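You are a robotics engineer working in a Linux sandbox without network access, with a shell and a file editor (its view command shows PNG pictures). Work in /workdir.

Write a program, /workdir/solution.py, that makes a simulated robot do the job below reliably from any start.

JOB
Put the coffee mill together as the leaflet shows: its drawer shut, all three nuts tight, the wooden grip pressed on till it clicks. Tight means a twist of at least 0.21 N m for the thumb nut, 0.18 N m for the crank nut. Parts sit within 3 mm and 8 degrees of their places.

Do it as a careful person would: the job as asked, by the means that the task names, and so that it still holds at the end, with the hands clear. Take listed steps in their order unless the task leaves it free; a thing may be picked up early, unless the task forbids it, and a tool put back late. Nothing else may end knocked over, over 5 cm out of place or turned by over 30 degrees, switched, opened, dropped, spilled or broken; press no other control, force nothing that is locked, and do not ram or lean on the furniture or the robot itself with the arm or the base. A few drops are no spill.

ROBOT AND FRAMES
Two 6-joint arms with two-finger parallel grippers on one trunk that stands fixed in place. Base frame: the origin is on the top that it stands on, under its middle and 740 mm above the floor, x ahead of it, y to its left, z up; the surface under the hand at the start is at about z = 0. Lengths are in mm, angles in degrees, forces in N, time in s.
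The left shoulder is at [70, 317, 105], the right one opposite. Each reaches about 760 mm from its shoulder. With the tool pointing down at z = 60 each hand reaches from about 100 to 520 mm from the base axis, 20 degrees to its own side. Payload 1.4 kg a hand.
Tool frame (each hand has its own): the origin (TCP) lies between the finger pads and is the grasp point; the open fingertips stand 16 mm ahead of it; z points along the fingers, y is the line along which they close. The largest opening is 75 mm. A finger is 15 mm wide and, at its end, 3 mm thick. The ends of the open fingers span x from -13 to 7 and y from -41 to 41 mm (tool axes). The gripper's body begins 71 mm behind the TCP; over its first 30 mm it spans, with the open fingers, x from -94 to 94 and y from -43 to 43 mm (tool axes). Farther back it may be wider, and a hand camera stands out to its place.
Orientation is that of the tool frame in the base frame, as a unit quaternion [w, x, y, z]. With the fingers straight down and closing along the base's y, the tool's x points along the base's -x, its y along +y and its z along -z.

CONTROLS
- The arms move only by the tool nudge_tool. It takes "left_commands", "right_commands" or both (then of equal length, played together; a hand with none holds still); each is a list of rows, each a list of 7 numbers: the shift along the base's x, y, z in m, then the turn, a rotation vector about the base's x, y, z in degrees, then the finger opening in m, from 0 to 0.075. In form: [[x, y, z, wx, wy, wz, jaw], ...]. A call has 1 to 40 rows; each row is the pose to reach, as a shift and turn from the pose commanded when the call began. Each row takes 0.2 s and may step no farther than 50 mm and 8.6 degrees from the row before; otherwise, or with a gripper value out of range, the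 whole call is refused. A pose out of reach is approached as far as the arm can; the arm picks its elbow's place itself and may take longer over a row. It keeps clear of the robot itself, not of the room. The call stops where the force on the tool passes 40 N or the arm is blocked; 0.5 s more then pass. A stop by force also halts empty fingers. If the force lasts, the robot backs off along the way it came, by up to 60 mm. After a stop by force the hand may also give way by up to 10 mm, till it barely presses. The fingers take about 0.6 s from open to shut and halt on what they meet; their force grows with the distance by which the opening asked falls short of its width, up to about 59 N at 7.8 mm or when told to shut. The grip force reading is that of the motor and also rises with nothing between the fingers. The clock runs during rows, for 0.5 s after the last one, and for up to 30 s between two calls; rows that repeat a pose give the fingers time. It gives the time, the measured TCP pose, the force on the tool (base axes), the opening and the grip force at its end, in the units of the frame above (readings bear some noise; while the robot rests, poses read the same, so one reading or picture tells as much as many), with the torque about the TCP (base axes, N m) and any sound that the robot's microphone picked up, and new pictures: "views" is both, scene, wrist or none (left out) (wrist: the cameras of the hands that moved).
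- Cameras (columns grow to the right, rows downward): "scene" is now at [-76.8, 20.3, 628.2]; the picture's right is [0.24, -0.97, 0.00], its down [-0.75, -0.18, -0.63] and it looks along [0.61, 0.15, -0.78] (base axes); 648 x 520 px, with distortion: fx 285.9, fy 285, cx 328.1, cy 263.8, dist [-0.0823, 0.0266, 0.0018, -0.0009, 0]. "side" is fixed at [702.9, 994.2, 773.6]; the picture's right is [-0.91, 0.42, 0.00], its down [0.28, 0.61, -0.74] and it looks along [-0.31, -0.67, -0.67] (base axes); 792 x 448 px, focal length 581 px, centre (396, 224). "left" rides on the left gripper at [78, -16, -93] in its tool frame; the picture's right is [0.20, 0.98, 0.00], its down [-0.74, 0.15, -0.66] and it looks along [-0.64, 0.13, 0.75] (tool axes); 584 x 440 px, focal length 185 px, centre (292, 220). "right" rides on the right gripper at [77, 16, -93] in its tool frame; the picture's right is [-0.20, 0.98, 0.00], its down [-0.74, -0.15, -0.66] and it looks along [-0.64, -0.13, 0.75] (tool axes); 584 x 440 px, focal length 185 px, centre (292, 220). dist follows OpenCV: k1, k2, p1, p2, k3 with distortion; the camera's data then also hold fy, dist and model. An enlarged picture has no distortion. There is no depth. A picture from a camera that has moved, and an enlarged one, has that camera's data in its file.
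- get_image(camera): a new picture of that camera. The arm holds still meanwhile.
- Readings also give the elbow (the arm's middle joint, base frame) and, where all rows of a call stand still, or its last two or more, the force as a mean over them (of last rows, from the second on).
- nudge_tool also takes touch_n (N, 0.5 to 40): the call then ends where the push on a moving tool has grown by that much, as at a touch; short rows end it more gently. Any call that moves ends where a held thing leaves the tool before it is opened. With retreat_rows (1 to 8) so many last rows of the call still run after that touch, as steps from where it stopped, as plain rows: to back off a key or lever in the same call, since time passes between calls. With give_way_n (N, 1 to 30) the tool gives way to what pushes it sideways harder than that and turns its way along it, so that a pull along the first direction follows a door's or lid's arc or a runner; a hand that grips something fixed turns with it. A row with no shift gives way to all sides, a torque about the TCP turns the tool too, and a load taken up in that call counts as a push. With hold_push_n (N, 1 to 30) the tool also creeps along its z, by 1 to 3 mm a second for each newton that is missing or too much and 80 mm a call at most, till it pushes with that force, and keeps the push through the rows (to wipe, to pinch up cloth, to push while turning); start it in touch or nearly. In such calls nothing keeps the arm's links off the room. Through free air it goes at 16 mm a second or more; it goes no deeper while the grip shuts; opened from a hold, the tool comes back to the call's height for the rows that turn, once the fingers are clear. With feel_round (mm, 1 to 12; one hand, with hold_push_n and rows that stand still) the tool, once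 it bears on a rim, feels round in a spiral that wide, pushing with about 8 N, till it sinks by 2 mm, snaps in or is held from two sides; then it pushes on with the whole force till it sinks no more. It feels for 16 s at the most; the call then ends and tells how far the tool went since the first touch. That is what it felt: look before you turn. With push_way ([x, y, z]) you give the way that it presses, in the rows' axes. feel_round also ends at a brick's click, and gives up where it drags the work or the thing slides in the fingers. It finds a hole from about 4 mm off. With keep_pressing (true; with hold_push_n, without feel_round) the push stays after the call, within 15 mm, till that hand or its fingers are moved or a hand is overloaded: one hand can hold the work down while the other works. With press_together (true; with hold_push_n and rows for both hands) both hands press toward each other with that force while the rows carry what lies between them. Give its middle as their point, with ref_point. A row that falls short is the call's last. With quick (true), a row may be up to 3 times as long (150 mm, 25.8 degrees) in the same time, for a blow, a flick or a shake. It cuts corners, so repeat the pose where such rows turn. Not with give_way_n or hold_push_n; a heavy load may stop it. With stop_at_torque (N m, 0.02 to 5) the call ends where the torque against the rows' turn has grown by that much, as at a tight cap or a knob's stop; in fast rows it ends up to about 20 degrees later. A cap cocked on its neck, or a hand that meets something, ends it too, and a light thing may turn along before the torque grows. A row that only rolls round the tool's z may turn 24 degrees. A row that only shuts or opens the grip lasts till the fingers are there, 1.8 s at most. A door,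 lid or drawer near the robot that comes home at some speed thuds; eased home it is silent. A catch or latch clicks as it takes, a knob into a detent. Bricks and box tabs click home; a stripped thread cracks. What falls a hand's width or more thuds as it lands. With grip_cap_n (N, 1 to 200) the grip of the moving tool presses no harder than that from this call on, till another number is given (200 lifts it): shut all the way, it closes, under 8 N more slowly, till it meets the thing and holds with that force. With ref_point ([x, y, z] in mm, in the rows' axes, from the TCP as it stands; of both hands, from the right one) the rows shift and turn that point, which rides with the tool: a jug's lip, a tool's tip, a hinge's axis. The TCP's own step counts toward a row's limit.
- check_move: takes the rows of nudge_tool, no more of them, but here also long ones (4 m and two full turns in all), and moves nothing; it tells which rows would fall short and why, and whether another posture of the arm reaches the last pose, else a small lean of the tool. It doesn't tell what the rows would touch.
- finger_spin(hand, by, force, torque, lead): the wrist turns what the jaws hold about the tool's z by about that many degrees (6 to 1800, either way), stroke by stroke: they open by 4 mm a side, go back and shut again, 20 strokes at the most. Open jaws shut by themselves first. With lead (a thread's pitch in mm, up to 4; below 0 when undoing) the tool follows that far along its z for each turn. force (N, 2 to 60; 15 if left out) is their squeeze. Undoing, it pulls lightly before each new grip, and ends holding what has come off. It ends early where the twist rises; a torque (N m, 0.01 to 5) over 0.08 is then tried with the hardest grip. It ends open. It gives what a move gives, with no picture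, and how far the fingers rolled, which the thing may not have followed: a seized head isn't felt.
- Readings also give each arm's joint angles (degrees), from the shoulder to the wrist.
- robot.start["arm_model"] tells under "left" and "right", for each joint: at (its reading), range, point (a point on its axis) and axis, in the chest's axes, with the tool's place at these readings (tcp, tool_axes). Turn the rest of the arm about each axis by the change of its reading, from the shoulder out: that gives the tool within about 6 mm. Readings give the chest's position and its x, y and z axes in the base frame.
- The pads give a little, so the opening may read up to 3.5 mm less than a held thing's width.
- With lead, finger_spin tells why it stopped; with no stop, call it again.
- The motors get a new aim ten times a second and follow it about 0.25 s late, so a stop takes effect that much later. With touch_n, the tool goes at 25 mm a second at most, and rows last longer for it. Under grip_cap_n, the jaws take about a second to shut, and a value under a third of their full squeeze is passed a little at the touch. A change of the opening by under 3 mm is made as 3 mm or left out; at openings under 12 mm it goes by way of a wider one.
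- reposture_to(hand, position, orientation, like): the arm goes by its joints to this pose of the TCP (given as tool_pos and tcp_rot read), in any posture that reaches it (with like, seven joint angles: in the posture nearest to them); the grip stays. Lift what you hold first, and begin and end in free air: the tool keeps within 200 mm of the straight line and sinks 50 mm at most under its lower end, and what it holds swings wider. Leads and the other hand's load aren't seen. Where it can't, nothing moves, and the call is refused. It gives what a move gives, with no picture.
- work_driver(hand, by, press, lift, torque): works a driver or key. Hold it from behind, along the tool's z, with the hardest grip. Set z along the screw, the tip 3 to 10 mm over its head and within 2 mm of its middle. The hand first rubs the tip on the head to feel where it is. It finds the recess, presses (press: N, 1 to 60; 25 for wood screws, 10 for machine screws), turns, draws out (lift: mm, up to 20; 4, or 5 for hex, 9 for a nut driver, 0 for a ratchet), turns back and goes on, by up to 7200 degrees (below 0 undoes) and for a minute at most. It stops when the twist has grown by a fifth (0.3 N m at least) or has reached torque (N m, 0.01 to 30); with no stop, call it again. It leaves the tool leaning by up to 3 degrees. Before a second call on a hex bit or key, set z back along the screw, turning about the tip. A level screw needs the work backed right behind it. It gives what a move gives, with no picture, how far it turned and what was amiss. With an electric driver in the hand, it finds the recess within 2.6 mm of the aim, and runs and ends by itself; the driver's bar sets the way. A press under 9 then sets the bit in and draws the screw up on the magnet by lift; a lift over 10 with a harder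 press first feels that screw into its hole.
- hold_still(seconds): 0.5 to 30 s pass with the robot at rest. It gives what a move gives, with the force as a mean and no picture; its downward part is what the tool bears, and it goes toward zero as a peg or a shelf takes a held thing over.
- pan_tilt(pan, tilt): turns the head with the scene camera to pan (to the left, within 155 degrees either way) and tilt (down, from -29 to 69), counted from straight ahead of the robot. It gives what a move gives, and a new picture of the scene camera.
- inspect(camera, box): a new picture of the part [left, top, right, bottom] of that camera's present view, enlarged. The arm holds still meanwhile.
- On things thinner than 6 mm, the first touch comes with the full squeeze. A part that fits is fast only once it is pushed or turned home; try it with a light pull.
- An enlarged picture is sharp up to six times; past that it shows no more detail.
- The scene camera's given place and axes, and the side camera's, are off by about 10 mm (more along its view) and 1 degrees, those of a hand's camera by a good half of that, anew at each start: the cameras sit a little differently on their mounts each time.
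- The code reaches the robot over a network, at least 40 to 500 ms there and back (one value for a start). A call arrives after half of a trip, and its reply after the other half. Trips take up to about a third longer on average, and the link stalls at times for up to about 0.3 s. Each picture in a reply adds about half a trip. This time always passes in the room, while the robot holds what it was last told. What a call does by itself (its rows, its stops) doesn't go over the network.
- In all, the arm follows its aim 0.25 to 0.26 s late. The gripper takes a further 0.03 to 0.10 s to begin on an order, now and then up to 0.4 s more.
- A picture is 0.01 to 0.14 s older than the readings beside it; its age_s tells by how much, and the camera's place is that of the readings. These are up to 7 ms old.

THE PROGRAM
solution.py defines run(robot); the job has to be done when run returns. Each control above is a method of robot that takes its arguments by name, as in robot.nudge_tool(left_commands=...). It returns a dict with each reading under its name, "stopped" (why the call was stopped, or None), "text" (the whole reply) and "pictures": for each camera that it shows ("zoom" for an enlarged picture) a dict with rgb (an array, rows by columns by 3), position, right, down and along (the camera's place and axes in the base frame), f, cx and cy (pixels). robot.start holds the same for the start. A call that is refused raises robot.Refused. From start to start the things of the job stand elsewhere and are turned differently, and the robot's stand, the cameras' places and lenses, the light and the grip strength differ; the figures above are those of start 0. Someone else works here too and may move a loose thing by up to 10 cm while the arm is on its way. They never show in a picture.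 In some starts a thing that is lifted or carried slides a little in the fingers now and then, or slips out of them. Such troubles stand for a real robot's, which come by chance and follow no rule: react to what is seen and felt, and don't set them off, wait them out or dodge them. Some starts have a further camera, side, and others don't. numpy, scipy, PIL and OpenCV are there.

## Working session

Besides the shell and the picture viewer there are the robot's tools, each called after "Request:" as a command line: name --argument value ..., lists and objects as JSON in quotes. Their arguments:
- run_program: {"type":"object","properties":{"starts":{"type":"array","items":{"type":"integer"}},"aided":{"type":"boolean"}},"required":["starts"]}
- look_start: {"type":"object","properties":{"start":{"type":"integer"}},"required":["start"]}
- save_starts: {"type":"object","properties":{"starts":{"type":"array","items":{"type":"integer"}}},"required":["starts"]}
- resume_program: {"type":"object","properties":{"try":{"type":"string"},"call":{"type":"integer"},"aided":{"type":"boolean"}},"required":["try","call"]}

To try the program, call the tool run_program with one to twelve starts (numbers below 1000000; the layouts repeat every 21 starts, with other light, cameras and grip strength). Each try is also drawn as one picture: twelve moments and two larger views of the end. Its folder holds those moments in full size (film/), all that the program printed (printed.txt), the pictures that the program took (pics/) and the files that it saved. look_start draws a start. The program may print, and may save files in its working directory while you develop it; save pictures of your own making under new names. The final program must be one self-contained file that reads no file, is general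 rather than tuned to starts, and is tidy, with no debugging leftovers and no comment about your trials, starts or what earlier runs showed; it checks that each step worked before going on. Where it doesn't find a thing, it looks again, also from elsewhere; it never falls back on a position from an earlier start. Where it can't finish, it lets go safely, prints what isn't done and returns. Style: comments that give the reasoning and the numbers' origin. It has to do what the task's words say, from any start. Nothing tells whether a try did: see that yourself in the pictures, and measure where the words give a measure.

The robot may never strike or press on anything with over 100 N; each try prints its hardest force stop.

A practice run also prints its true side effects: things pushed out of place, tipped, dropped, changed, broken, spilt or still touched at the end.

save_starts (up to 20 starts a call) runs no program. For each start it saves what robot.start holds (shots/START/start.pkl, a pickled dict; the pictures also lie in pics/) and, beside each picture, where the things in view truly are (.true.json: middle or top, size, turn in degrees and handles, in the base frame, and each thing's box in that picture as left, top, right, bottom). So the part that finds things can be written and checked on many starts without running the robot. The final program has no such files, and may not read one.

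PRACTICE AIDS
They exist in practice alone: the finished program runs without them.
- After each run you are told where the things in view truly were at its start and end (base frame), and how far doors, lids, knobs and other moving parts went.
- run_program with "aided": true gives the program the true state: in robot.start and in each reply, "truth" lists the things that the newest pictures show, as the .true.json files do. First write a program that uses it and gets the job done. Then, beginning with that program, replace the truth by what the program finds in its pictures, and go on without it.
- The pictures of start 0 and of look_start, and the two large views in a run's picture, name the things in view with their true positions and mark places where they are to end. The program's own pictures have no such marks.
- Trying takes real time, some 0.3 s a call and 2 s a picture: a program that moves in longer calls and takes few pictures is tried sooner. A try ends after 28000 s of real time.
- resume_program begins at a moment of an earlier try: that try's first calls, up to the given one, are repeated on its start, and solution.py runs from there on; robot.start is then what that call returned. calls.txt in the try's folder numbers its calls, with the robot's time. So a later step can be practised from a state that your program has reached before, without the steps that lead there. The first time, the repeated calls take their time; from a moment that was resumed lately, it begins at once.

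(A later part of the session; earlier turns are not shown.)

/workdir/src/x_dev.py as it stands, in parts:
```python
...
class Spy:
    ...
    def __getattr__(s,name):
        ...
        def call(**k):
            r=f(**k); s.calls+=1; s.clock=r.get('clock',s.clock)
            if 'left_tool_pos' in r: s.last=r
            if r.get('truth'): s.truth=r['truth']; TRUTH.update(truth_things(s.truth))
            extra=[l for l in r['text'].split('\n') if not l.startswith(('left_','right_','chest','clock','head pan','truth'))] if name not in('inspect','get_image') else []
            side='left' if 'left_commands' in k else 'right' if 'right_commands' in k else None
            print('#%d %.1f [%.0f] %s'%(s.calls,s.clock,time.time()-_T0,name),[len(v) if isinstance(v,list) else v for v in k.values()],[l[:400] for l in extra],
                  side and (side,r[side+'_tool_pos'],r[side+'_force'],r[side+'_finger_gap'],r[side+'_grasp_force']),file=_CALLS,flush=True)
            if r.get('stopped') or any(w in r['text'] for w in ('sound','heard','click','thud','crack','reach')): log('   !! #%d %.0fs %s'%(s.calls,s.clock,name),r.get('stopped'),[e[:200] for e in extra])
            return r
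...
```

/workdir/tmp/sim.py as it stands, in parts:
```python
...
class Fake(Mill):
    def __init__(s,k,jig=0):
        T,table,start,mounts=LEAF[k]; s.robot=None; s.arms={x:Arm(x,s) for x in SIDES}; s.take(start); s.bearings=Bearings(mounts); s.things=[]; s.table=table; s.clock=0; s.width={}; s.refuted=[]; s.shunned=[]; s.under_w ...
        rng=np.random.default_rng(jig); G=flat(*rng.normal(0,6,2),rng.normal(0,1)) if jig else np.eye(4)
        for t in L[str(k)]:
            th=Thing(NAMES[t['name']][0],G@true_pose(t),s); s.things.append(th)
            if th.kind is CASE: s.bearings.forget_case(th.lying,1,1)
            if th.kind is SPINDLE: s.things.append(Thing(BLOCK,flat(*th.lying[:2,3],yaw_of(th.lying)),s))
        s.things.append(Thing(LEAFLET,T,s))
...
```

```bash
cd /workdir && sed -i 's/s.refuted=\[\]; //' tmp/sim.py && time ./simall 0 1 2 3 4 5 6 7 8 9 10 11 12 13 15 16 17 18 19
```

```text
0 OK sim 1118 cpu 13 {'SWING': 2}
1 OK sim 1204 cpu 45 {'PUT DOWN': 4, 'RAKE': 3, 'SLIDE': 2, 'SWING': 1, 'would meet': 10, 'TROUBLE': 10}
2 OK sim 1168 cpu 24 {'PUT DOWN': 3, 'RAKE': 4, 'SLIDE': 1, 'SWING': 1}
3 OK sim 1077 cpu 20 {'PUT DOWN': 4, 'SWING': 1, 'would meet': 9, 'TROUBLE': 9}
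4 OK sim 1144 cpu 23 {'PUT DOWN': 3, 'RAKE': 2, 'SLIDE': 1, 'SWING': 1, 'would meet': 2, 'TROUBLE': 2}
5 FAILED tighten the second thumb nut the thumb nut is out of reach sim 567 cpu 17 {'PUT DOWN': 3, 'SLIDE': 1, 'TROUBLE': 6}
6 OK sim 1122 cpu 21 {'PUT DOWN': 3, 'RAKE': 2, 'SLIDE': 1, 'SWING': 1}
7 OK sim 1097 cpu 19 {'PUT DOWN': 2, 'SLIDE': 1, 'SWING': 1}
8 OK sim 1066 cpu 22 {'PUT DOWN': 1, 'SLIDE': 1, 'SWING': 1}
9 OK sim 1054 cpu 18 {'PUT DOWN': 3, 'SWING': 1}
10 FAILED put the thrust washer on the thrust washer is out of reach sim 160 cpu 76 {'RAKE': 29, 'would meet': 34, 'TROUBLE': 40}
11 OK sim 1078 cpu 19 {'PUT DOWN': 1, 'SLIDE': 1, 'SWING': 1, 'REACH': 1}
12 OK sim 1118 cpu 27 {'PUT DOWN': 2, 'SLIDE': 2, 'SWING': 1}
13 FAILED press the wooden grip on the wooden grip is out of reach sim 1024 cpu 37 {'PUT DOWN': 2, 'RAKE': 2, 'would meet': 13, 'TROUBLE': 19}
15 FAILED tighten the second thumb nut the thumb nut is out of reach sim 555 cpu 22 {'PUT DOWN': 1, 'RAKE': 2, 'SLIDE': 1, 'would meet': 8, 'TROUBLE': 14}
16 OK sim 1079 cpu 17 {'PUT DOWN': 2, 'SLIDE': 1, 'SWING': 1}
17 OK sim 1053 cpu 16 {'PUT DOWN': 1, 'SWING': 1}
18 OK sim 1096 cpu 21 {'PUT DOWN': 2, 'SLIDE': 1, 'SWING': 1}
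19 OK sim 1140 cpu 21 {'PUT DOWN': 3, 'RAKE': 2, 'SLIDE': 1, 'SWING': 1, 'would meet': 1, 'TROUBLE': 1}
real	4m29.685s
user	7m58.720s
sys	0m1.387s
```

```bash
cd /workdir && ./mk && df -h /workdir | tail -1 && du -sh runs
```

```text
/dev/vda        252G  3.7G   78G   5% /
2.2G	runs
```

Request:
run_program --starts '[43,52,55,57,47,49,50,59,44,46,48,63]' --aided true

```text
start 43: the program ran to its end; ended at 1089 s after 913 calls; force stops 0; side effects: none; picture: runs/034_start43/film.png
truly, at the start (base frame, mm): mill case middle [428.0, 193.0, 55.0], turned -46.0 degrees; grounds drawer middle [436.0, 442.0, 22.0], turned -102.0 degrees; outer burr middle [166.0, 411.0, 11.0], turned 13.0 degrees; steel spindle middle [292.0, 121.0, 81.0], turned -147.0 degrees; thrust washer middle [334.0, -91.0, 4.0], turned -59.0 degrees; cone burr middle [138.0, 272.0, 11.0], turned 168.0 degrees; spindle sleeve middle [335.0, 46.0, 14.0], turned -52.0 degrees; red hopper middle [602.0, 323.0, 29.0], turned 51.0 degrees; hopper cover middle [549.0, 577.0, 8.0], turned 82.0 degrees; notched grind ring middle [220.0, 180.0, 6.0], turned -48.0 degrees; lock ring middle [154.0, 194.0, 4.0], turned 61.0 degrees; crank arm middle [276.0, 363.0, 14.0], turned 82.0 degrees; thumb nut middle [355.0, -50.0, 8.0], turned 131.0 degrees; thumb nut middle [217.0, 34.0, 8.0], turned 117.0 degrees; crank nut middle [449.0, -92.0, 10.0], turned -72.0 degrees; wooden crank grip middle [240.0, 263.0, 13.0], turned -167.0 degrees
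truly, at the end (base frame, mm): mill case middle [428.0, 193.0, 55.0], turned -46.0 degrees; grounds drawer middle [436.0, 442.0, 22.0], turned -102.0 degrees; outer burr middle [166.0, 411.0, 11.0], turned 13.0 degrees; steel spindle middle [292.0, 121.0, 81.0], turned -147.0 degrees; thrust washer middle [334.0, -91.0, 4.0], turned -59.0 degrees; cone burr middle [138.0, 272.0, 11.0], turned 168.0 degrees; spindle sleeve middle [335.0, 46.0, 14.0], turned -52.0 degrees; red hopper middle [602.0, 323.0, 29.0], turned 51.0 degrees; hopper cover middle [549.0, 577.0, 8.0], turned 82.0 degrees; notched grind ring middle [220.0, 180.0, 6.0], turned -48.0 degrees; lock ring middle [154.0, 194.0, 4.0], turned 61.0 degrees; crank arm middle [276.0, 363.0, 14.0], turned 82.0 degrees; thumb nut middle [355.0, -50.0, 8.0], turned 131.0 degrees; thumb nut middle [217.0, 34.0, 8.0], turned 117.0 degrees; crank nut middle [449.0, -92.0, 10.0], turned -72.0 degrees; wooden crank grip middle [240.0, 263.0, 13.0], turned -167.0 degrees
Trouble: not found: cone burr
Trouble: not found: cone burr
Trouble: not found: cone burr
Trouble: not found: cone burr
Trouble: not found: cone burr
Trouble: not found: cone burr
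FAILED not found: cone burr

start 52: the program ran to its end; ended at 241 s after 201 calls; force stops 0; side effects: none; picture: runs/034_start52/film.png
truly, at the start (base frame, mm): mill case middle [331.0, 238.0, 55.0], turned -151.0 degrees; grounds drawer middle [452.0, 366.0, 22.0], turned -120.0 degrees; outer burr middle [374.0, 457.0, 11.0], turned -118.0 degrees; steel spindle middle [327.0, 37.0, 81.0], turned -131.0 degrees; thrust washer middle [34.0, 183.0, 4.0], turned 69.0 degrees; cone burr middle [249.0, 115.0, 11.0], turned 30.0 degrees; spindle sleeve middle [194.0, 55.0, 14.0], turned 26.0 degrees; red hopper middle [567.0, 468.0, 29.0], turned -128.0 degrees; hopper cover middle [630.0, 394.0, 8.0], turned -103.0 degrees; notched grind ring middle [289.0, -111.0, 6.0], turned -103.0 degrees; lock ring middle [238.0, -34.0, 4.0], turned -98.0 degrees; crank arm middle [458.0, 521.0, 14.0], turned 48.0 degrees; thumb nut middle [214.0, 158.0, 8.0], turned -53.0 degrees; thumb nut middle [100.0, -46.0, 8.0], turned 7.0 degrees; crank nut middle [132.0, 24.0, 10.0], turned 110.0 degrees; wooden crank grip middle [216.0, 318.0, 13.0], turned -49.0 degrees
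truly, at the end (base frame, mm): mill case middle [331.0, 238.0, 55.0], turned -151.0 degrees; grounds drawer middle [324.0, 251.0, 36.0], turned -151.0 degrees; outer burr middle [335.0, 231.0, 92.0], turned -152.0 degrees; steel spindle middle [335.0, 231.0, 136.0], turned -62.0 degrees; thrust washer middle [34.0, 183.0, 4.0], turned 69.0 degrees; cone burr middle [249.0, 115.0, 11.0], turned 30.0 degrees; spindle sleeve middle [194.0, 55.0, 14.0], turned 26.0 degrees; red hopper middle [567.0, 468.0, 29.0], turned -128.0 degrees; hopper cover middle [630.0, 394.0, 8.0], turned -103.0 degrees; notched grind ring middle [289.0, -111.0, 6.0], turned -103.0 degrees; lock ring middle [238.0, -34.0, 4.0], turned -98.0 degrees; crank arm middle [458.0, 521.0, 14.0], turned 48.0 degrees; thumb nut middle [214.0, 158.0, 8.0], turned -53.0 degrees; thumb nut middle [100.0, -46.0, 8.0], turned 7.0 degrees; crank nut middle [132.0, 24.0, 10.0], turned 110.0 degrees; wooden crank grip middle [214.0, 317.0, 13.0], turned -117.0 degrees
Trouble: the fingers meet something
Trouble: 'left_tool_pos'
Trouble: 'left_tool_pos'
Trouble: 'left_tool_pos'
Trouble: 'left_tool_pos'
Trouble: 'left_tool_pos'
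Trouble: 'left_tool_pos'
CRASH

start 55: the program ran to its end; ended at 984 s after 517 calls; force stops 0; side effects: none; picture: runs/034_start55/film.png
truly, at the start (base frame, mm): mill case middle [348.0, 288.0, 55.0], turned -135.0 degrees; grounds drawer middle [540.0, 315.0, 22.0], turned -132.0 degrees; outer burr middle [339.0, 437.0, 11.0], turned -32.0 degrees; steel spindle middle [253.0, 190.0, 81.0], turned -139.0 degrees; thrust washer middle [408.0, 84.0, 4.0], turned -47.0 degrees; cone burr middle [442.0, 199.0, 11.0], turned 55.0 degrees; spindle sleeve middle [296.0, 40.0, 14.0], turned -130.0 degrees; red hopper middle [562.0, 491.0, 29.0], turned 4.0 degrees; hopper cover middle [232.0, 568.0, 8.0], turned 107.0 degrees; notched grind ring middle [340.0, -47.0, 6.0], turned 134.0 degrees; lock ring middle [131.0, 128.0, 4.0], turned 63.0 degrees; crank arm middle [217.0, 332.0, 14.0], turned -108.0 degrees; thumb nut middle [139.0, -9.0, 8.0], turned -131.0 degrees; thumb nut middle [419.0, 154.0, 8.0], turned 62.0 degrees; crank nut middle [306.0, 131.0, 10.0], turned -130.0 degrees; wooden crank grip middle [145.0, 230.0, 13.0], turned -35.0 degrees
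truly, at the end (base frame, mm): mill case middle [347.0, 288.0, 55.0], turned -135.0 degrees; grounds drawer middle [337.0, 299.0, 36.0], turned -135.0 degrees; outer burr middle [353.0, 283.0, 92.0], turned -75.0 degrees; steel spindle middle [353.0, 283.0, 136.0], turned -133.0 degrees; thrust washer middle [352.0, 283.0, 89.0], turned -19.0 degrees; cone burr middle [352.0, 283.0, 104.0], turned 11.0 degrees; spindle sleeve middle [353.0, 283.0, 128.0], turned -90.0 degrees; red hopper middle [353.0, 282.0, 118.0], turned 45.0 degrees; hopper cover middle [353.0, 283.0, 150.0], turned 47.0 degrees; notched grind ring middle [353.0, 283.0, 164.0], turned 174.0 degrees; lock ring middle [131.0, 128.0, 4.0], turned 63.0 degrees; crank arm middle [387.0, 575.0, 14.0], turned -135.0 degrees; thumb nut middle [395.0, 325.0, 102.0], turned -16.0 degrees; thumb nut middle [310.0, 240.0, 102.0], turned 44.0 degrees; crank nut middle [306.0, 131.0, 10.0], turned -130.0 degrees; wooden crank grip middle [144.0, 227.0, 13.0], turned -103.0 degrees
Trouble: the fingers meet something
Trouble: the grind ring has been moved
Trouble: 'left_tool_pos'
Trouble: 'left_tool_pos'
Trouble: 'left_tool_pos'
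Trouble: 'left_tool_pos'
Trouble: 'left_tool_pos'
Trouble: 'left_tool_pos'
CRASH

start 57: the program ran to its end; ended at 404 s after 254 calls; force stops 0; side effects: none; picture: runs/034_start57/film.png
truly, at the start (base frame, mm): mill case middle [375.0, -270.0, 55.0], turned 50.0 degrees; grounds drawer middle [521.0, -329.0, 22.0], turned 146.0 degrees; outer burr middle [737.0, -454.0, 11.0], turned -69.0 degrees; steel spindle middle [205.0, -142.0, 81.0], turned 124.0 degrees; thrust washer middle [151.0, -195.0, 4.0], turned 105.0 degrees; cone burr middle [75.0, -164.0, 11.0], turned -3.0 degrees; spindle sleeve middle [17.0, -140.0, 14.0], turned 143.0 degrees; red hopper middle [476.0, -463.0, 29.0], turned 138.0 degrees; hopper cover middle [638.0, -252.0, 8.0], turned 49.0 degrees; notched grind ring middle [431.0, -133.0, 6.0], turned -109.0 degrees; lock ring middle [371.0, -109.0, 4.0], turned -135.0 degrees; crank arm middle [580.0, -101.0, 14.0], turned -31.0 degrees; thumb nut middle [267.0, 15.0, 8.0], turned -103.0 degrees; thumb nut middle [137.0, -268.0, 8.0], turned 39.0 degrees; crank nut middle [489.0, -46.0, 10.0], turned -143.0 degrees; wooden crank grip middle [128.0, -36.0, 13.0], turned -152.0 degrees
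truly, at the end (base frame, mm): mill case middle [374.0, -268.0, 55.0], turned 97.0 degrees; grounds drawer middle [388.0, -267.0, 36.0], turned 97.0 degrees; outer burr middle [365.0, -268.0, 92.0], turned -85.0 degrees; steel spindle middle [365.0, -269.0, 136.0], turned 98.0 degrees; thrust washer middle [151.0, -195.0, 4.0], turned 105.0 degrees; cone burr middle [75.0, -164.0, 11.0], turned -3.0 degrees; spindle sleeve middle [17.0, -140.0, 14.0], turned 143.0 degrees; red hopper middle [476.0, -463.0, 29.0], turned 138.0 degrees; hopper cover middle [638.0, -252.0, 8.0], turned 49.0 degrees; notched grind ring middle [431.0, -133.0, 6.0], turned -109.0 degrees; lock ring middle [371.0, -109.0, 4.0], turned -135.0 degrees; crank arm middle [580.0, -101.0, 14.0], turned -31.0 degrees; thumb nut middle [267.0, 15.0, 8.0], turned -103.0 degrees; thumb nut middle [137.0, -268.0, 8.0], turned 39.0 degrees; crank nut middle [489.0, -46.0, 10.0], turned -143.0 degrees; wooden crank grip middle [128.0, -36.0, 13.0], turned -152.0 degrees
Trouble: the fingers meet something
Trouble: 'right_tool_pos'
Trouble: 'right_tool_pos'
Trouble: 'right_tool_pos'
Trouble: 'right_tool_pos'
Trouble: 'right_tool_pos'
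Trouble: 'right_tool_pos'
CRASH

start 47: the program ran to its end; ended at 1187 s after 701 calls; force stops 0; side effects: none; picture: runs/034_start47/film.png
truly, at the start (base frame, mm): mill case middle [495.0, -50.0, 55.0], turned 180.0 degrees; grounds drawer middle [667.0, 10.0, 22.0], turned 104.0 degrees; outer burr middle [498.0, 63.0, 11.0], turned -177.0 degrees; steel spindle middle [301.0, -45.0, 81.0], turned 177.0 degrees; thrust washer middle [341.0, 225.0, 4.0], turned -130.0 degrees; cone burr middle [305.0, -177.0, 11.0], turned 115.0 degrees; spindle sleeve middle [428.0, 59.0, 14.0], turned 29.0 degrees; red hopper middle [696.0, -147.0, 29.0], turned 172.0 degrees; hopper cover middle [599.0, 160.0, 8.0], turned 115.0 degrees; notched grind ring middle [355.0, 47.0, 6.0], turned 39.0 degrees; lock ring middle [164.0, -46.0, 4.0], turned -69.0 degrees; crank arm middle [461.0, 180.0, 14.0], turned 82.0 degrees; thumb nut middle [176.0, -100.0, 8.0], turned -75.0 degrees; thumb nut middle [417.0, -200.0, 8.0], turned 0.0 degrees; crank nut middle [198.0, 59.0, 10.0], turned 60.0 degrees; wooden crank grip middle [112.0, -168.0, 13.0], turned 125.0 degrees
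truly, at the end (base frame, mm): mill case middle [434.0, -53.0, 55.0], turned 105.0 degrees; grounds drawer middle [448.0, -50.0, 36.0], turned 106.0 degrees; outer burr middle [426.0, -55.0, 92.0], turned 164.0 degrees; steel spindle middle [426.0, -54.0, 136.0], turned 105.0 degrees; thrust washer middle [426.0, -55.0, 89.0], turned -164.0 degrees; cone burr middle [426.0, -54.0, 104.0], turned 125.0 degrees; spindle sleeve middle [425.0, -54.0, 129.0], turned 4.0 degrees; red hopper middle [426.0, -54.0, 118.0], turned -75.0 degrees; hopper cover middle [425.0, -54.0, 150.0], turned 83.0 degrees; notched grind ring middle [426.0, -54.0, 164.0], turned 37.0 degrees; lock ring middle [426.0, -54.0, 174.0], turned -38.0 degrees; crank arm middle [416.0, -20.0, 191.0], turned 106.0 degrees; thumb nut middle [411.0, 2.0, 102.0], turned -62.0 degrees; thumb nut middle [442.0, -113.0, 102.0], turned 20.0 degrees; crank nut middle [425.0, -53.0, 202.0], turned -152.0 degrees; wooden crank grip middle [112.0, -168.0, 13.0], turned 125.0 degrees
Trouble: 'left_tool_pos'
Trouble: 'right_tool_pos'
Trouble: 'right_tool_pos'
Trouble: 'left_tool_pos'
Trouble: 'right_tool_pos'
Trouble: 'right_tool_pos'
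CRASH

start 49: the program ran to its end; ended at 975 s after 585 calls; force stops 0; side effects: none; picture: runs/034_start49/film.png
truly, at the start (base frame, mm): mill case middle [395.0, 175.0, 55.0], turned -140.0 degrees; grounds drawer middle [643.0, 490.0, 22.0], turned 24.0 degrees; outer burr middle [370.0, 315.0, 11.0], turned -133.0 degrees; steel spindle middle [317.0, 53.0, 81.0], turned -150.0 degrees; thrust washer middle [271.0, 246.0, 4.0], turned -33.0 degrees; cone burr middle [506.0, 77.0, 11.0], turned -84.0 degrees; spindle sleeve middle [202.0, 64.0, 14.0], turned -77.0 degrees; red hopper middle [537.0, 348.0, 29.0], turned -162.0 degrees; hopper cover middle [375.0, 437.0, 8.0], turned -72.0 degrees; notched grind ring middle [165.0, -76.0, 6.0], turned -120.0 degrees; lock ring middle [297.0, -57.0, 4.0], turned -68.0 degrees; crank arm middle [194.0, 274.0, 14.0], turned 57.0 degrees; thumb nut middle [429.0, -144.0, 8.0], turned 15.0 degrees; thumb nut middle [276.0, 357.0, 8.0], turned 168.0 degrees; crank nut middle [181.0, 142.0, 10.0], turned -148.0 degrees; wooden crank grip middle [442.0, 54.0, 13.0], turned 138.0 degrees
truly, at the end (base frame, mm): mill case middle [391.0, 170.0, 55.0], turned -116.0 degrees; grounds drawer middle [379.0, 177.0, 36.0], turned -116.0 degrees; outer burr middle [399.0, 166.0, 92.0], turned -114.0 degrees; steel spindle middle [399.0, 167.0, 136.0], turned -116.0 degrees; thrust washer middle [398.0, 167.0, 89.0], turned -12.0 degrees; cone burr middle [399.0, 166.0, 104.0], turned -129.0 degrees; spindle sleeve middle [398.0, 167.0, 128.0], turned -42.0 degrees; red hopper middle [399.0, 166.0, 118.0], turned -116.0 degrees; hopper cover middle [399.0, 167.0, 150.0], turned -115.0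 degrees; notched grind ring middle [399.0, 167.0, 164.0], turned -71.0 degrees; lock ring middle [398.0, 166.0, 174.0], turned -35.0 degrees; crank arm middle [194.0, 274.0, 14.0], turned 57.0 degrees; thumb nut middle [425.0, 221.0, 102.0], turned -21.0 degrees; thumb nut middle [373.0, 113.0, 102.0], turned 178.0 degrees; crank nut middle [181.0, 142.0, 10.0], turned -148.0 degrees; wooden crank grip middle [415.0, -35.0, 13.0], turned 40.0 degrees
Trouble: the lock ring has been moved
Trouble: 'left_tool_pos'
Trouble: 'left_tool_pos'
Trouble: 'left_tool_pos'
Trouble: 'left_tool_pos'
Trouble: 'left_tool_pos'
Trouble: 'left_tool_pos'
CRASH

start 50: the program ran to its end; ended at 1257 s after 1030 calls; force stops 0; side effects: none; picture: runs/034_start50/film.png
truly, at the start (base frame, mm): mill case middle [365.0, 121.0, 55.0], turned 21.0 degrees; grounds drawer middle [501.0, 230.0, 22.0], turned -141.0 degrees; outer burr middle [488.0, 360.0, 11.0], turned -44.0 degrees; steel spindle middle [332.0, -49.0, 81.0], turned -135.0 degrees; thrust washer middle [335.0, 314.0, 4.0], turned -102.0 degrees; cone burr middle [197.0, 152.0, 11.0], turned -93.0 degrees; spindle sleeve middle [239.0, 182.0, 14.0], turned 39.0 degrees; red hopper middle [592.0, 80.0, 29.0], turned -118.0 degrees; hopper cover middle [270.0, 344.0, 8.0], turned 142.0 degrees; notched grind ring middle [251.0, -89.0, 6.0], turned 0.0 degrees; lock ring middle [183.0, -191.0, 4.0], turned 46.0 degrees; crank arm middle [447.0, 437.0, 14.0], turned -83.0 degrees; thumb nut middle [353.0, -132.0, 8.0], turned 39.0 degrees; thumb nut middle [414.0, -90.0, 8.0], turned 34.0 degrees; crank nut middle [117.0, 15.0, 10.0], turned 167.0 degrees; wooden crank grip middle [508.0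, -10.0, 13.0], turned 90.0 degrees
truly, at the end (base frame, mm): mill case middle [365.0, 121.0, 55.0], turned 21.0 degrees; grounds drawer middle [501.0, 230.0, 22.0], turned -141.0 degrees; outer burr middle [488.0, 360.0, 11.0], turned -44.0 degrees; steel spindle middle [332.0, -49.0, 81.0], turned -135.0 degrees; thrust washer middle [335.0, 314.0, 4.0], turned -102.0 degrees; cone burr middle [197.0, 152.0, 11.0], turned -93.0 degrees; spindle sleeve middle [239.0, 182.0, 14.0], turned 39.0 degrees; red hopper middle [592.0, 80.0, 29.0], turned -118.0 degrees; hopper cover middle [270.0, 344.0, 8.0], turned 142.0 degrees; notched grind ring middle [251.0, -89.0, 6.0], turned 0.0 degrees; lock ring middle [183.0, -191.0, 4.0], turned 46.0 degrees; crank arm middle [447.0, 437.0, 14.0], turned -83.0 degrees; thumb nut middle [353.0, -132.0, 8.0], turned 39.0 degrees; thumb nut middle [414.0, -90.0, 8.0], turned 34.0 degrees; crank nut middle [117.0, 15.0, 10.0], turned 167.0 degrees; wooden crank grip middle [508.0, -10.0, 13.0], turned 90.0 degrees
Trouble: not found: drawer
Trouble: not found: drawer
Trouble: not found: drawer
Trouble: not found: drawer, crank nut
Trouble: not found: drawer
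Trouble: not found: drawer, crank nut
FAILED not found: drawer, crank nut

start 59: the program ran to its end; ended at 738 s after 510 calls; force stops 0; side effects: none; picture: runs/034_start59/film.png
truly, at the start (base frame, mm): mill case middle [383.0, 112.0, 55.0], turned -135.0 degrees; grounds drawer middle [315.0, 375.0, 22.0], turned -156.0 degrees; outer burr middle [663.0, 298.0, 11.0], turned 171.0 degrees; steel spindle middle [303.0, -44.0, 81.0], turned -147.0 degrees; thrust washer middle [222.0, 139.0, 4.0], turned -20.0 degrees; cone burr middle [329.0, -118.0, 11.0], turned 124.0 degrees; spindle sleeve middle [133.0, -2.0, 14.0], turned -58.0 degrees; red hopper middle [493.0, 212.0, 29.0], turned -34.0 degrees; hopper cover middle [529.0, 486.0, 8.0], turned -70.0 degrees; notched grind ring middle [345.0, 244.0, 6.0], turned 58.0 degrees; lock ring middle [410.0, -266.0, 4.0], turned 63.0 degrees; crank arm middle [590.0, 292.0, 14.0], turned 137.0 degrees; thumb nut middle [203.0, -48.0, 8.0], turned 152.0 degrees; thumb nut middle [214.0, 236.0, 8.0], turned -146.0 degrees; crank nut middle [495.0, -58.0, 10.0], turned -68.0 degrees; wooden crank grip middle [395.0, -55.0, 13.0], turned -148.0 degrees
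truly, at the end (base frame, mm): mill case middle [383.0, 112.0, 55.0], turned -135.0 degrees; grounds drawer middle [374.0, 123.0, 36.0], turned -135.0 degrees; outer burr middle [389.0, 106.0, 92.0], turned 165.0 degrees; steel spindle middle [389.0, 106.0, 136.0], turned -136.0 degrees; thrust washer middle [389.0, 106.0, 89.0], turned 27.0 degrees; cone burr middle [389.0, 105.0, 104.0], turned 158.0 degrees; spindle sleeve middle [389.0, 105.0, 129.0], turned 20.0 degrees; red hopper middle [389.0, 105.0, 118.0], turned 45.0 degrees; hopper cover middle [529.0, 486.0, 8.0], turned -70.0 degrees; notched grind ring middle [345.0, 244.0, 6.0], turned 58.0 degrees; lock ring middle [410.0, -266.0, 4.0], turned 63.0 degrees; crank arm middle [590.0, 292.0, 14.0], turned 137.0 degrees; thumb nut middle [431.0, 149.0, 102.0], turned 121.0 degrees; thumb nut middle [214.0, 236.0, 8.0], turned -146.0 degrees; crank nut middle [495.0, -58.0, 10.0], turned -68.0 degrees; wooden crank grip middle [396.0, -58.0, 13.0], turned -80.0 degrees
Trouble: the fingers meet something
Trouble: 'left_tool_pos'
Trouble: the hopper doesn't go on
Trouble: 'right_tool_pos'
Trouble: 'right_tool_pos'
Trouble: 'right_tool_pos'
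Trouble: 'right_tool_pos'
Trouble: 'right_tool_pos'
Trouble: 'right_tool_pos'
CRASH

start 44: the program ran to its end; ended at 210 s after 128 calls; force stops 0; side effects: none; picture: runs/034_start44/film.png
truly, at the start (base frame, mm): mill case middle [402.0, 71.0, 55.0], turned -177.0 degrees; grounds drawer middle [702.0, 110.0, 22.0], turned -66.0 degrees; outer burr middle [382.0, 298.0, 11.0], turned -168.0 degrees; steel spindle middle [206.0, -1.0, 81.0], turned 143.0 degrees; thrust washer middle [254.0, 171.0, 4.0], turned 23.0 degrees; cone burr middle [246.0, 301.0, 11.0], turned -80.0 degrees; spindle sleeve middle [377.0, -93.0, 14.0], turned 180.0 degrees; red hopper middle [589.0, -25.0, 29.0], turned 150.0 degrees; hopper cover middle [733.0, -40.0, 8.0], turned 177.0 degrees; notched grind ring middle [289.0, -137.0, 6.0], turned -75.0 degrees; lock ring middle [242.0, 79.0, 4.0], turned -148.0 degrees; crank arm middle [498.0, 212.0, 14.0], turned -151.0 degrees; thumb nut middle [97.0, 132.0, 8.0], turned -16.0 degrees; thumb nut middle [393.0, 220.0, 8.0], turned -179.0 degrees; crank nut middle [162.0, 78.0, 10.0], turned 168.0 degrees; wooden crank grip middle [266.0, -80.0, 13.0], turned -167.0 degrees
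truly, at the end (base frame, mm): mill case middle [402.0, 71.0, 55.0], turned -177.0 degrees; grounds drawer middle [737.0, 113.0, 22.0], turned -70.0 degrees; outer burr middle [382.0, 298.0, 11.0], turned -168.0 degrees; steel spindle middle [206.0, -1.0, 81.0], turned 143.0 degrees; thrust washer middle [254.0, 171.0, 4.0], turned 23.0 degrees; cone burr middle [246.0, 301.0, 11.0], turned -80.0 degrees; spindle sleeve middle [377.0, -93.0, 14.0], turned 180.0 degrees; red hopper middle [589.0, -25.0, 29.0], turned 150.0 degrees; hopper cover middle [733.0, -40.0, 8.0], turned 177.0 degrees; notched grind ring middle [289.0, -137.0, 6.0], turned -75.0 degrees; lock ring middle [242.0, 79.0, 4.0], turned -148.0 degrees; crank arm middle [498.0, 212.0, 14.0], turned -151.0 degrees; thumb nut middle [97.0, 132.0, 8.0], turned -16.0 degrees; thumb nut middle [433.0, 289.0, 8.0], turned 179.0 degrees; crank nut middle [162.0, 78.0, 10.0], turned 168.0 degrees; wooden crank grip middle [266.0, -80.0, 13.0], turned -167.0 degrees
Trouble: the thumb nut has been moved
Trouble: the drawer is out of reach
Trouble: the drawer is out of reach
Trouble: the drawer is out of reach
Trouble: the drawer is out of reach
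Trouble: the drawer is out of reach
FAILED the drawer is out of reach

start 46: the program ran to its end; ended at 910 s after 569 calls; force stops 0; side effects: none; picture: runs/034_start46/film.png
truly, at the start (base frame, mm): mill case middle [394.0, -4.0, 55.0], turned 174.0 degrees; grounds drawer middle [543.0, 97.0, 22.0], turned -179.0 degrees; outer burr middle [582.0, 200.0, 11.0], turned -170.0 degrees; steel spindle middle [205.0, -73.0, 81.0], turned -179.0 degrees; thrust washer middle [286.0, -125.0, 4.0], turned 162.0 degrees; cone burr middle [139.0, -15.0, 11.0], turned 51.0 degrees; spindle sleeve middle [370.0, 109.0, 14.0], turned -57.0 degrees; red hopper middle [594.0, -140.0, 29.0], turned 173.0 degrees; hopper cover middle [731.0, -59.0, 8.0], turned 7.0 degrees; notched grind ring middle [263.0, 11.0, 6.0], turned 91.0 degrees; lock ring middle [170.0, -240.0, 4.0], turned -85.0 degrees; crank arm middle [720.0, 83.0, 14.0], turned 141.0 degrees; thumb nut middle [456.0, 176.0, 8.0], turned 157.0 degrees; thumb nut middle [318.0, 203.0, 8.0], turned 25.0 degrees; crank nut middle [143.0, -103.0, 10.0], turned 87.0 degrees; wooden crank grip middle [279.0, -293.0, 13.0], turned -5.0 degrees
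truly, at the end (base frame, mm): mill case middle [404.0, -74.0, 55.0], turned 126.0 degrees; grounds drawer middle [416.0, -66.0, 36.0], turned 127.0 degrees; outer burr middle [398.0, -79.0, 92.0], turned 126.0 degrees; steel spindle middle [397.0, -79.0, 136.0], turned -142.0 degrees; thrust washer middle [397.0, -80.0, 89.0], turned 169.0 degrees; cone burr middle [398.0, -79.0, 104.0], turned -18.0 degrees; spindle sleeve middle [397.0, -79.0, 128.0], turned -71.0 degrees; red hopper middle [397.0, -78.0, 118.0], turned 126.0 degrees; hopper cover middle [398.0, -79.0, 150.0], turned 26.0 degrees; notched grind ring middle [398.0, -79.0, 164.0], turned 96.0 degrees; lock ring middle [170.0, -240.0, 4.0], turned -85.0 degrees; crank arm middle [720.0, 83.0, 14.0], turned 141.0 degrees; thumb nut middle [362.0, -31.0, 102.0], turned 109.0 degrees; thumb nut middle [433.0, -128.0, 102.0], turned 15.0 degrees; crank nut middle [143.0, -103.0, 10.0], turned 87.0 degrees; wooden crank grip middle [279.0, -293.0, 13.0], turned -5.0 degrees
Trouble: the fingers missed the drawer
Trouble: the fingers meet something
Trouble: the fingers meet something
Trouble: 'right_tool_pos'
Trouble: 'right_tool_pos'
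Trouble: 'left_tool_pos'
Trouble: 'left_tool_pos'
Trouble: 'left_tool_pos'
Trouble: 'left_tool_pos'
Trouble: 'left_tool_pos'
Trouble: 'left_tool_pos'
CRASH

start 48: the program ran to its end; ended at 380 s after 265 calls; force stops 0; side effects: mill ring burr is still touched; picture: runs/034_start48/film.png
truly, at the start (base frame, mm): mill case middle [428.0, -22.0, 55.0], turned 177.0 degrees; grounds drawer middle [463.0, 232.0, 22.0], turned 59.0 degrees; outer burr middle [742.0, 110.0, 11.0], turned 2.0 degrees; steel spindle middle [251.0, 39.0, 81.0], turned -151.0 degrees; thrust washer middle [238.0, -110.0, 4.0], turned -134.0 degrees; cone burr middle [154.0, 236.0, 11.0], turned 154.0 degrees; spindle sleeve middle [289.0, -101.0, 14.0], turned 100.0 degrees; red hopper middle [654.0, -111.0, 29.0], turned -157.0 degrees; hopper cover middle [581.0, 1.0, 8.0], turned 88.0 degrees; notched grind ring middle [283.0, 125.0, 6.0], turned -68.0 degrees; lock ring middle [70.0, -84.0, 4.0], turned -102.0 degrees; crank arm middle [614.0, 226.0, 14.0], turned -162.0 degrees; thumb nut middle [435.0, 104.0, 8.0], turned 13.0 degrees; thumb nut middle [307.0, 195.0, 8.0], turned 133.0 degrees; crank nut middle [568.0, 85.0, 10.0], turned 163.0 degrees; wooden crank grip middle [139.0, -51.0, 13.0], turned 65.0 degrees
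truly, at the end (base frame, mm): mill case middle [336.0, -54.0, 55.0], turned 129.0 degrees; grounds drawer middle [349.0, -45.0, 36.0], turned 129.0 degrees; outer burr middle [394.0, -122.0, 168.0], turned 4.0 degrees; steel spindle middle [251.0, 39.0, 81.0], turned -151.0 degrees; thrust washer middle [238.0, -110.0, 4.0], turned -134.0 degrees; spindle sleeve middle [377.0, 151.0, 14.0], turned 130.0 degrees; red hopper middle [654.0, -111.0, 29.0], turned -157.0 degrees; hopper cover middle [581.0, 1.0, 8.0], turned 88.0 degrees; notched grind ring middle [283.0, 125.0, 6.0], turned -68.0 degrees; lock ring middle [70.0, -84.0, 4.0], turned -102.0 degrees; crank arm middle [614.0, 226.0, 14.0], turned -162.0 degrees; thumb nut middle [355.0, 319.0, 8.0], turned 44.0 degrees; thumb nut middle [307.0, 195.0, 8.0], turned 133.0 degrees; crank nut middle [455.0, 124.0, 10.0], turned 147.0 degrees; wooden crank grip middle [139.0, -51.0, 13.0], turned 65.0 degrees; spindle block middle [251.0, 39.0, 13.0], turned -151.0 degrees
Trouble: stopped in row 17 (left hand): the arm was blocked; the commanded pose is now the measured one
Trouble: stopped in row 32 (left hand): the arm was blocked; the commanded pose is now the measured one
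Trouble: the arm couldn't follow
Trouble: the arm couldn't follow
Trouble: the arm couldn't follow
Trouble: the arm couldn't follow
FAILED the arm couldn't follow
The left hand couldn't be cleared: the arm couldn't follow

start 63: the program ran to its end; ended at 229 s after 197 calls; force stops 0; side effects: none; picture: runs/034_start63/film.png
truly, at the start (base frame, mm): mill case middle [239.0, 362.0, 55.0], turned 117.0 degrees; grounds drawer middle [466.0, 395.0, 22.0], turned 44.0 degrees; outer burr middle [359.0, 520.0, 11.0], turned 119.0 degrees; steel spindle middle [468.0, 95.0, 81.0], turned -155.0 degrees; thrust washer middle [386.0, -47.0, 4.0], turned -94.0 degrees; cone burr middle [302.0, 76.0, 11.0], turned -43.0 degrees; spindle sleeve middle [301.0, 9.0, 14.0], turned 38.0 degrees; red hopper middle [612.0, 335.0, 29.0], turned -125.0 degrees; hopper cover middle [421.0, 269.0, 8.0], turned 24.0 degrees; notched grind ring middle [402.0, 165.0, 6.0], turned -106.0 degrees; lock ring middle [242.0, -20.0, 4.0], turned 123.0 degrees; crank arm middle [426.0, 609.0, 14.0], turned 11.0 degrees; thumb nut middle [286.0, 165.0, 8.0], turned 51.0 degrees; thumb nut middle [365.0, -146.0, 8.0], turned -68.0 degrees; crank nut middle [131.0, 175.0, 10.0], turned -128.0 degrees; wooden crank grip middle [168.0, 77.0, 13.0], turned 32.0 degrees
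truly, at the end (base frame, mm): mill case middle [239.0, 362.0, 55.0], turned 117.0 degrees; grounds drawer middle [253.0, 369.0, 36.0], turned 118.0 degrees; outer burr middle [232.0, 359.0, 92.0], turned 174.0 degrees; steel spindle middle [468.0, 95.0, 81.0], turned -155.0 degrees; thrust washer middle [386.0, -47.0, 4.0], turned -94.0 degrees; cone burr middle [302.0, 76.0, 11.0], turned -43.0 degrees; spindle sleeve middle [301.0, 9.0, 14.0], turned 38.0 degrees; red hopper middle [612.0, 335.0, 29.0], turned -125.0 degrees; hopper cover middle [421.0, 269.0, 8.0], turned 24.0 degrees; notched grind ring middle [402.0, 165.0, 6.0], turned -106.0 degrees; lock ring middle [242.0, -20.0, 4.0], turned 123.0 degrees; crank arm middle [426.0, 609.0, 14.0], turned 11.0 degrees; thumb nut middle [286.0, 165.0, 8.0], turned 51.0 degrees; thumb nut middle [365.0, -146.0, 8.0], turned -68.0 degrees; crank nut middle [131.0, 175.0, 10.0], turned -128.0 degrees; wooden crank grip middle [168.0, 77.0, 13.0], turned 32.0 degrees
Trouble: the wooden grip isn't where it was
Trouble: the drawer isn't home
Trouble: 'left_tool_pos'
Trouble: 'left_tool_pos'
Trouble: 'left_tool_pos'
Trouble: 'left_tool_pos'
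Trouble: 'left_tool_pos'
Trouble: 'left_tool_pos'
Trouble: 'left_tool_pos'
CRASH
```

```bash
cd /workdir && cat > tmp/e14.py <<'E'
from tmp.ed import *
sub('x_dev',"side and (side,","side and name!='check_move' and (side,")
sub('x_dev',"if r.get('stopped') or any(","if r.get('stopped') or name!='check_move' and any(")
E
./py tmp/e14.py; for s in 43 52 55 57 47 49 50 59 44 46 48 63; do echo "== $s $(tail -1 runs/034_start$s/log.txt | cut -c1-100)"; grep -h "TROUBLE\|!!" runs/034_start$s/log.txt | grep -v "tool_pos\|torque\|twist" | cut -c1-220 | head -8; done; cat lg
```

```text
== 43 FINISHED #913 1089s rss 223 cpu 170 real 1529
  TROUBLE #154 188s not found: cone burr ['survey', 'w', 'find_all']
  TROUBLE #302 364s not found: cone burr ['survey', 'w', 'find_all']
  TROUBLE #454 542s not found: cone burr ['survey', 'w', 'find_all']
  TROUBLE #603 721s not found: cone burr ['survey', 'w', 'find_all']
  TROUBLE #758 906s not found: cone burr ['survey', 'w', 'find_all']
  TROUBLE #908 1084s not found: cone burr ['survey', 'w', 'find_all']
== 52 
  TROUBLE #140 187s the fingers meet something ['fit', 'put_on', 'fetch', 'w', 'take_thing', 'come_in']
== 55 
  TROUBLE #162 262s the fingers meet something ['fit', 'put_on', 'fetch', 'w', 'take_thing', 'come_in']
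  TROUBLE #462 916s the grind ring has been moved ['fit', 'put_on', 'fetch', 'w', 'take_thing', 'approach']
== 57 
  TROUBLE #187 320s the fingers meet something ['fit', 'put_on', 'fetch', 'w', 'take_thing', 'come_in']
== 47 
== 49 
  TROUBLE #529 915s the lock ring has been moved ['fit', 'put_on', 'fetch', 'w', 'take_thing', 'approach']
== 50 FINISHED #1030 1256s rss 280 cpu 362 real 1882
   !! #169 213s nudge_tool None ["right hand out of reach, approached as far as the arm can: row 32 (row 32: the arm would meet the robot's body; short by 24.0 mm and 7.0 degrees)", "right joints allow a turn about the t
   !! #170 213s nudge_tool None ["right hand out of reach, approached as far as the arm can: row 1 (row 1: the arm would meet the robot's body; short by 4.0 mm and 2.0 degrees)", "right joints allow a turn about the tool
  TROUBLE #170 213s not found: drawer ['survey', 'w', 'find_all']
   !! #343 422s nudge_tool None ["right hand out of reach, approached as far as the arm can: row 37 (row 37: the arm would meet the robot's body; short by 23.0 mm and 8.0 degrees)", "right joints allow a turn about the t
   !! #344 422s nudge_tool None ["right hand out of reach, approached as far as the arm can: row 1 (row 1: the arm would meet the robot's body; short by 12.0 mm and 2.0 degrees)", "right joints allow a turn about the too
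  TROUBLE #344 422s not found: drawer ['survey', 'w', 'find_all']
   !! #503 629s nudge_tool None ["right hand out of reach, approached as far as the arm can: row 35 (row 35: the arm would meet the robot's body; short by 19.0 mm and 5.0 degrees)", "right joints allow a turn about the t
   !! #504 630s nudge_tool None ["right hand out of reach, approached as far as the arm can: row 1 (row 1: the arm would meet the robot's body; short by 3.0 mm and 2.0 degrees)", "right joints allow a turn about the tool
== 59 
  TROUBLE #144 190s the fingers meet something ['fit', 'put_on', 'fetch', 'w', 'take_thing', 'come_in']
  TROUBLE #348 457s the hopper doesn't go on ['fit', 'put_on', 'w', 'feel_in']
== 44 FINISHED #128 209s rss 202 cpu 29 real 300
  TROUBLE #87 155s the thumb nut has been moved ['insert_drawer', 'fetch', 'w', 'clear', 'shift', 'w', 'take_thing', 'approach']
  TROUBLE #101 180s the drawer is out of reach ['insert_drawer', 'fetch', 'shift']
  TROUBLE #106 184s the drawer is out of reach ['insert_drawer', 'fetch', 'shift']
  TROUBLE #111 188s the drawer is out of reach ['insert_drawer', 'fetch', 'shift']
  TROUBLE #116 193s the drawer is out of reach ['insert_drawer', 'fetch', 'shift']
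  TROUBLE #122 198s the drawer is out of reach ['insert_drawer', 'fetch', 'shift']
== 46 
  TROUBLE #80 101s the fingers missed the drawer ['insert_drawer', 'fetch', 'w', 'take_thing', 'close_on']
  TROUBLE #177 238s the fingers meet something ['fit', 'put_on', 'fetch', 'w', 'take_thing', 'come_in']
  TROUBLE #186 250s the fingers meet something ['fit', 'put_on', 'fetch', 'w', 'take_thing', 'come_in']
== 48 FINISHED #265 380s rss 209 cpu 47 real 524
   !! #234 353s nudge_tool stopped in row 17 (left hand): the arm was blocked; the commanded pose is now the measured one ["left joints allow a turn about the tool's z of: [0.0, 0.0]", 'stops so far: 1', 'stopped in row 
  TROUBLE #235 354s stopped in row 17 (left hand): the arm was blocked; the commanded pose is now the measured one ['fit', 'put_on', 'w', 'feel_in', 'line', 'glide', 'play']
   !! #239 364s nudge_tool stopped in row 32 (left hand): the arm was blocked; the commanded pose is now the measured one ["left joints allow a turn about the tool's z of: [0.0, 0.0]", 'stops so far: 2', 'stopped in row 
  TROUBLE #239 364s stopped in row 32 (left hand): the arm was blocked; the commanded pose is now the measured one ['fit', 'put_on', 'travel', 'follow', 'glide', 'play']
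   !! #244 367s nudge_tool None ['left hand out of reach, approached as far as the arm can: row 1 (row 1: joint 3, 4 at its end (1 is at the shoulder); short by 9.0 mm and 1.0 degrees)', "left joints allow a turn about t
  TROUBLE #244 367s the arm couldn't follow ['fit', 'put_on', 'travel', 'follow', 'glide', 'play']
   !! #249 370s nudge_tool None ['left hand out of reach, approached as far as the arm can: row 1 (row 1: joint 3, 4 at its end (1 is at the shoulder); short by 13.0 mm and 0.0 degrees)', "left joints allow a turn about 
  TROUBLE #249 370s the arm couldn't follow ['fit', 'put_on', 'travel', 'follow', 'glide', 'play']
== 63 
  TROUBLE #76 106s the wooden grip isn't where it was ['insert_drawer', 'fetch', 'w', 'clear', 'shift', 'w', 'take_thing', 'approach']
  TROUBLE #125 162s the drawer isn't home ['shut_drawer']
#!/usr/bin/env python3
import sys,re
L=open('/workdir/runs/%s/log.txt'%sys.argv[1]).read().split('\n')
a=sys.argv[2] if len(sys.argv)>2 else 'STEP 0'; b=sys.argv[3] if len(sys.argv)>3 else 'zzzz'
on=False
for l in L:
    if a in l: on=True
    elif on and b in l: break
    if not on or re.search(r'sight_case.*fit|sight_fingers.*fit|sight_loose.*scene => fit|^   state',l): continue
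    if 'sink' in l and 'True' in l and '-s' not in sys.argv: continue
    m=re.search(r'stroke (\d+).*twist (\S+)',l)
    if m and int(m[1])%12!=2 and float(m[2])<0.17 and "TIGHT" not in l: continue
    print(re.sub(r' +',' ',l)[:170])
```

```bash
cd /workdir && for s in 52 55 57 59 46; do echo "== $s"; grep -B3 -A3 "fingers meet" runs/034_start$s/log.txt | sed 's/  */ /g' | cut -c1-170; done; grep -A4 "^#13[5-9] " runs/034_start52/replies.txt | sed 's/\["[^]]*\]"/../' | cut -c1-260 | head -8
```

```text
== 52
 sight_loose v63 #135 crank arm scene => fit(0.73 n374 s1.2 [ 1.6 1.3 -1.4 -0.2 0.1 0.7]) 
 > take_thing #135 175s cpu 25 spindle way(left lean 25 w6 score 20 extra blk [])
 sight_loose v64 #137 spindle left => fit(0.67 n537 s1.7 [ 1.8 -0.6 -0.6 -0.3 0.2 -2.2]) 
 TROUBLE #140 187s the fingers meet something ['fit', 'put_on', 'fetch', 'w', 'take_thing', 'come_in']
 > take_thing #143 188s cpu 28 spindle way(left lean 40 w6 score 18 extra blk [])
 sight_loose v66 #145 spindle left => fit(0.77 n566 s1.3 [-0.9 -1.3 0.4 -0.2 0.1 1.9]) 
 sight_held v67 #150 left => fit(0.52 n213 s1.4 [ 0.5 0.6 0.9 0.6 0.8 -0.5]) 
== 55
STEP 6 put the spindle on #156 248s cpu 30 real 357
 > take_thing #157 248s cpu 30 spindle way(left lean 25 w6 score 19 extra blk [])
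 sight_loose v78 #159 spindle left => fit(0.71 n340 s1.9 [ 1.4 -2.4 -0.3 -0.3 0.3 -2.1]) 
 TROUBLE #162 262s the fingers meet something ['fit', 'put_on', 'fetch', 'w', 'take_thing', 'come_in']
 > take_thing #165 264s cpu 33 spindle way(left lean 40 w6 score 17 extra blk [])
 sight_loose v80 #167 spindle left => fit(0.75 n581 s1.6 [-0.8 -1. 0.9 -0.1 0. 5.3]) 
 sight_held v81 #172 left => fit(0.72 n377 s2.0 [ 0.7 0.7 1. 1. 0.5 -1.6]) 
== 57
 sight_loose v83 #182 crank arm scene => fit(0.82 n304 s1.7 [ 2.1 -0.3 -1.9 0.1 0.4 -0. ]) 
 > take_thing #182 307s cpu 35 spindle way(right lean 25 w6 score 19 extra blk [])
 sight_loose v84 #184 spindle right => fit(0.87 n564 s2.9 [-0.4 3.4 1.1 0.6 0.2 -3.8]) 
 TROUBLE #187 320s the fingers meet something ['fit', 'put_on', 'fetch', 'w', 'take_thing', 'come_in']
 sight_loose v86 #191 crank arm scene => fit(0.81 n526 s1.6 [ 2.1 -0.2 -1.8 0.1 0.3 0. ]) 
 sight_loose v87 #192 thumb nut scene => fit(0.62 n143 s0.4 [-0.6 1.4 -0.1 -0. -0. 0.9]) 
 sight_loose v88 #193 cone burr scene => fit(0.73 n267 s1.4 [-0.1 1.6 -0.1 -0.1 -0.3 1.2]) 
== 59
 sight_loose v63 #139 thumb nut scene => fit(0.71 n227 s0.4 [-0.5 0.1 0.1 -0. -0. 1.9]) 
 > take_thing #139 180s cpu 27 spindle way(left lean 25 w6 score 20 extra blk [])
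 sight_loose v64 #141 spindle left => fit(0.73 n550 s0.8 [-0.3 -1.5 0.6 -0.1 0. 1.5]) 
 TROUBLE #144 190s the fingers meet something ['fit', 'put_on', 'fetch', 'w', 'take_thing', 'come_in']
 sight_loose v66 #148 thumb nut scene => fit(0.71 n227 s0.3 [ 0. 0.1 0.1 -0. -0. 1.6]) 
 > take_thing #148 191s cpu 28 spindle way(left lean 40 w6 score 18 extra blk [])
 sight_loose v67 #150 spindle left => fit(0.78 n334 s1.5 [-2.7 0.6 -0.5 -0.2 0.2 0.5]) 
== 46
STEP 6 put the spindle on #170 225s cpu 32 real 357
 > take_thing #171 225s cpu 32 spindle way(right lean 25 w6 score 18 extra blk [])
 sight_loose v68 #174 spindle right => fit(0.85 n533 s1.2 [-0.7 3.3 0.4 0.1 0.2 -3.4]) 
 TROUBLE #177 238s the fingers meet something ['fit', 'put_on', 'fetch', 'w', 'take_thing', 'come_in']
 sight_loose v70 #181 hopper cover scene => fit(0.86 n301 s1.2 [ 1.9 -0. -1.6 -0.1 0.1 -2.9]) 
 sight_loose v71 #182 crank arm scene => fit(0.83 n423 s0.7 [ 1.2 -0. -0.9 -0.1 0.1 -0.1]) 
 > take_thing #182 239s cpu 33 spindle way(right lean 25 w6 score 17 extra blk [])
 sight_loose v72 #184 spindle right => fit(0.73 n340 s2.0 [ 3. -3.1 0.4 0.2 -0.1 4.1]) 
 TROUBLE #186 250s the fingers meet something ['fit', 'put_on', 'fetch', 'w', 'take_thing', 'come_in']
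 sight_loose v74 #190 hopper cover scene => fit(0.85 n300 s1.2 [ 2.4 -0.1 -1.7 -0.1 0.1 2.6]) 
 sight_loose v75 #191 crank arm scene => fit(0.84 n423 s0.7 [ 1.2 0.1 -0.9 -0.1 0.1 0. ]) 
 > take_thing #191 251s cpu 35 spindle way(left lean 40 w6 score 17 extra blk [])
#135 175.0 [285] inspect ['scene', 4] [] None
#136 181.7 [290] nudge_tool [17] ..] ('left', [319.1, 44.8, 120.9], [-0.6, -0.1, 0.6], 22.2, 0.1)
#137 181.7 [292] inspect ['left', 4] [] None
#138 184.2 [293] nudge_tool [7] ..] ('left', [329.6, 35.0, 81.2], [0.7, -0.9, 5.5], 22.2, 0.0)
#139 185.2 [294] nudge_tool [2] ..] ('left', [328.8, 36.7, 81.0], [-1.5, 1.4, 5.1], 22.2, 0.0)
#140 186.6 [295] nudge_tool [4] ..] ('left', [322.1, 43.6, 94.8], [0.4, 0.2, -0.9], 22.2, 0.1)
#141 187.4 [296] nudge_tool [1] ..] ('left', [322.1, 43.6, 94.8], [-1.0, 0.8, -1.3], 22.2, 0.0)
#142 188.3 [296] nudge_tool [1] ..] ('right', [249.9, -259.3, 273.9], [-0.5, -0.5, 0.1], 75.1, 0.0)
```

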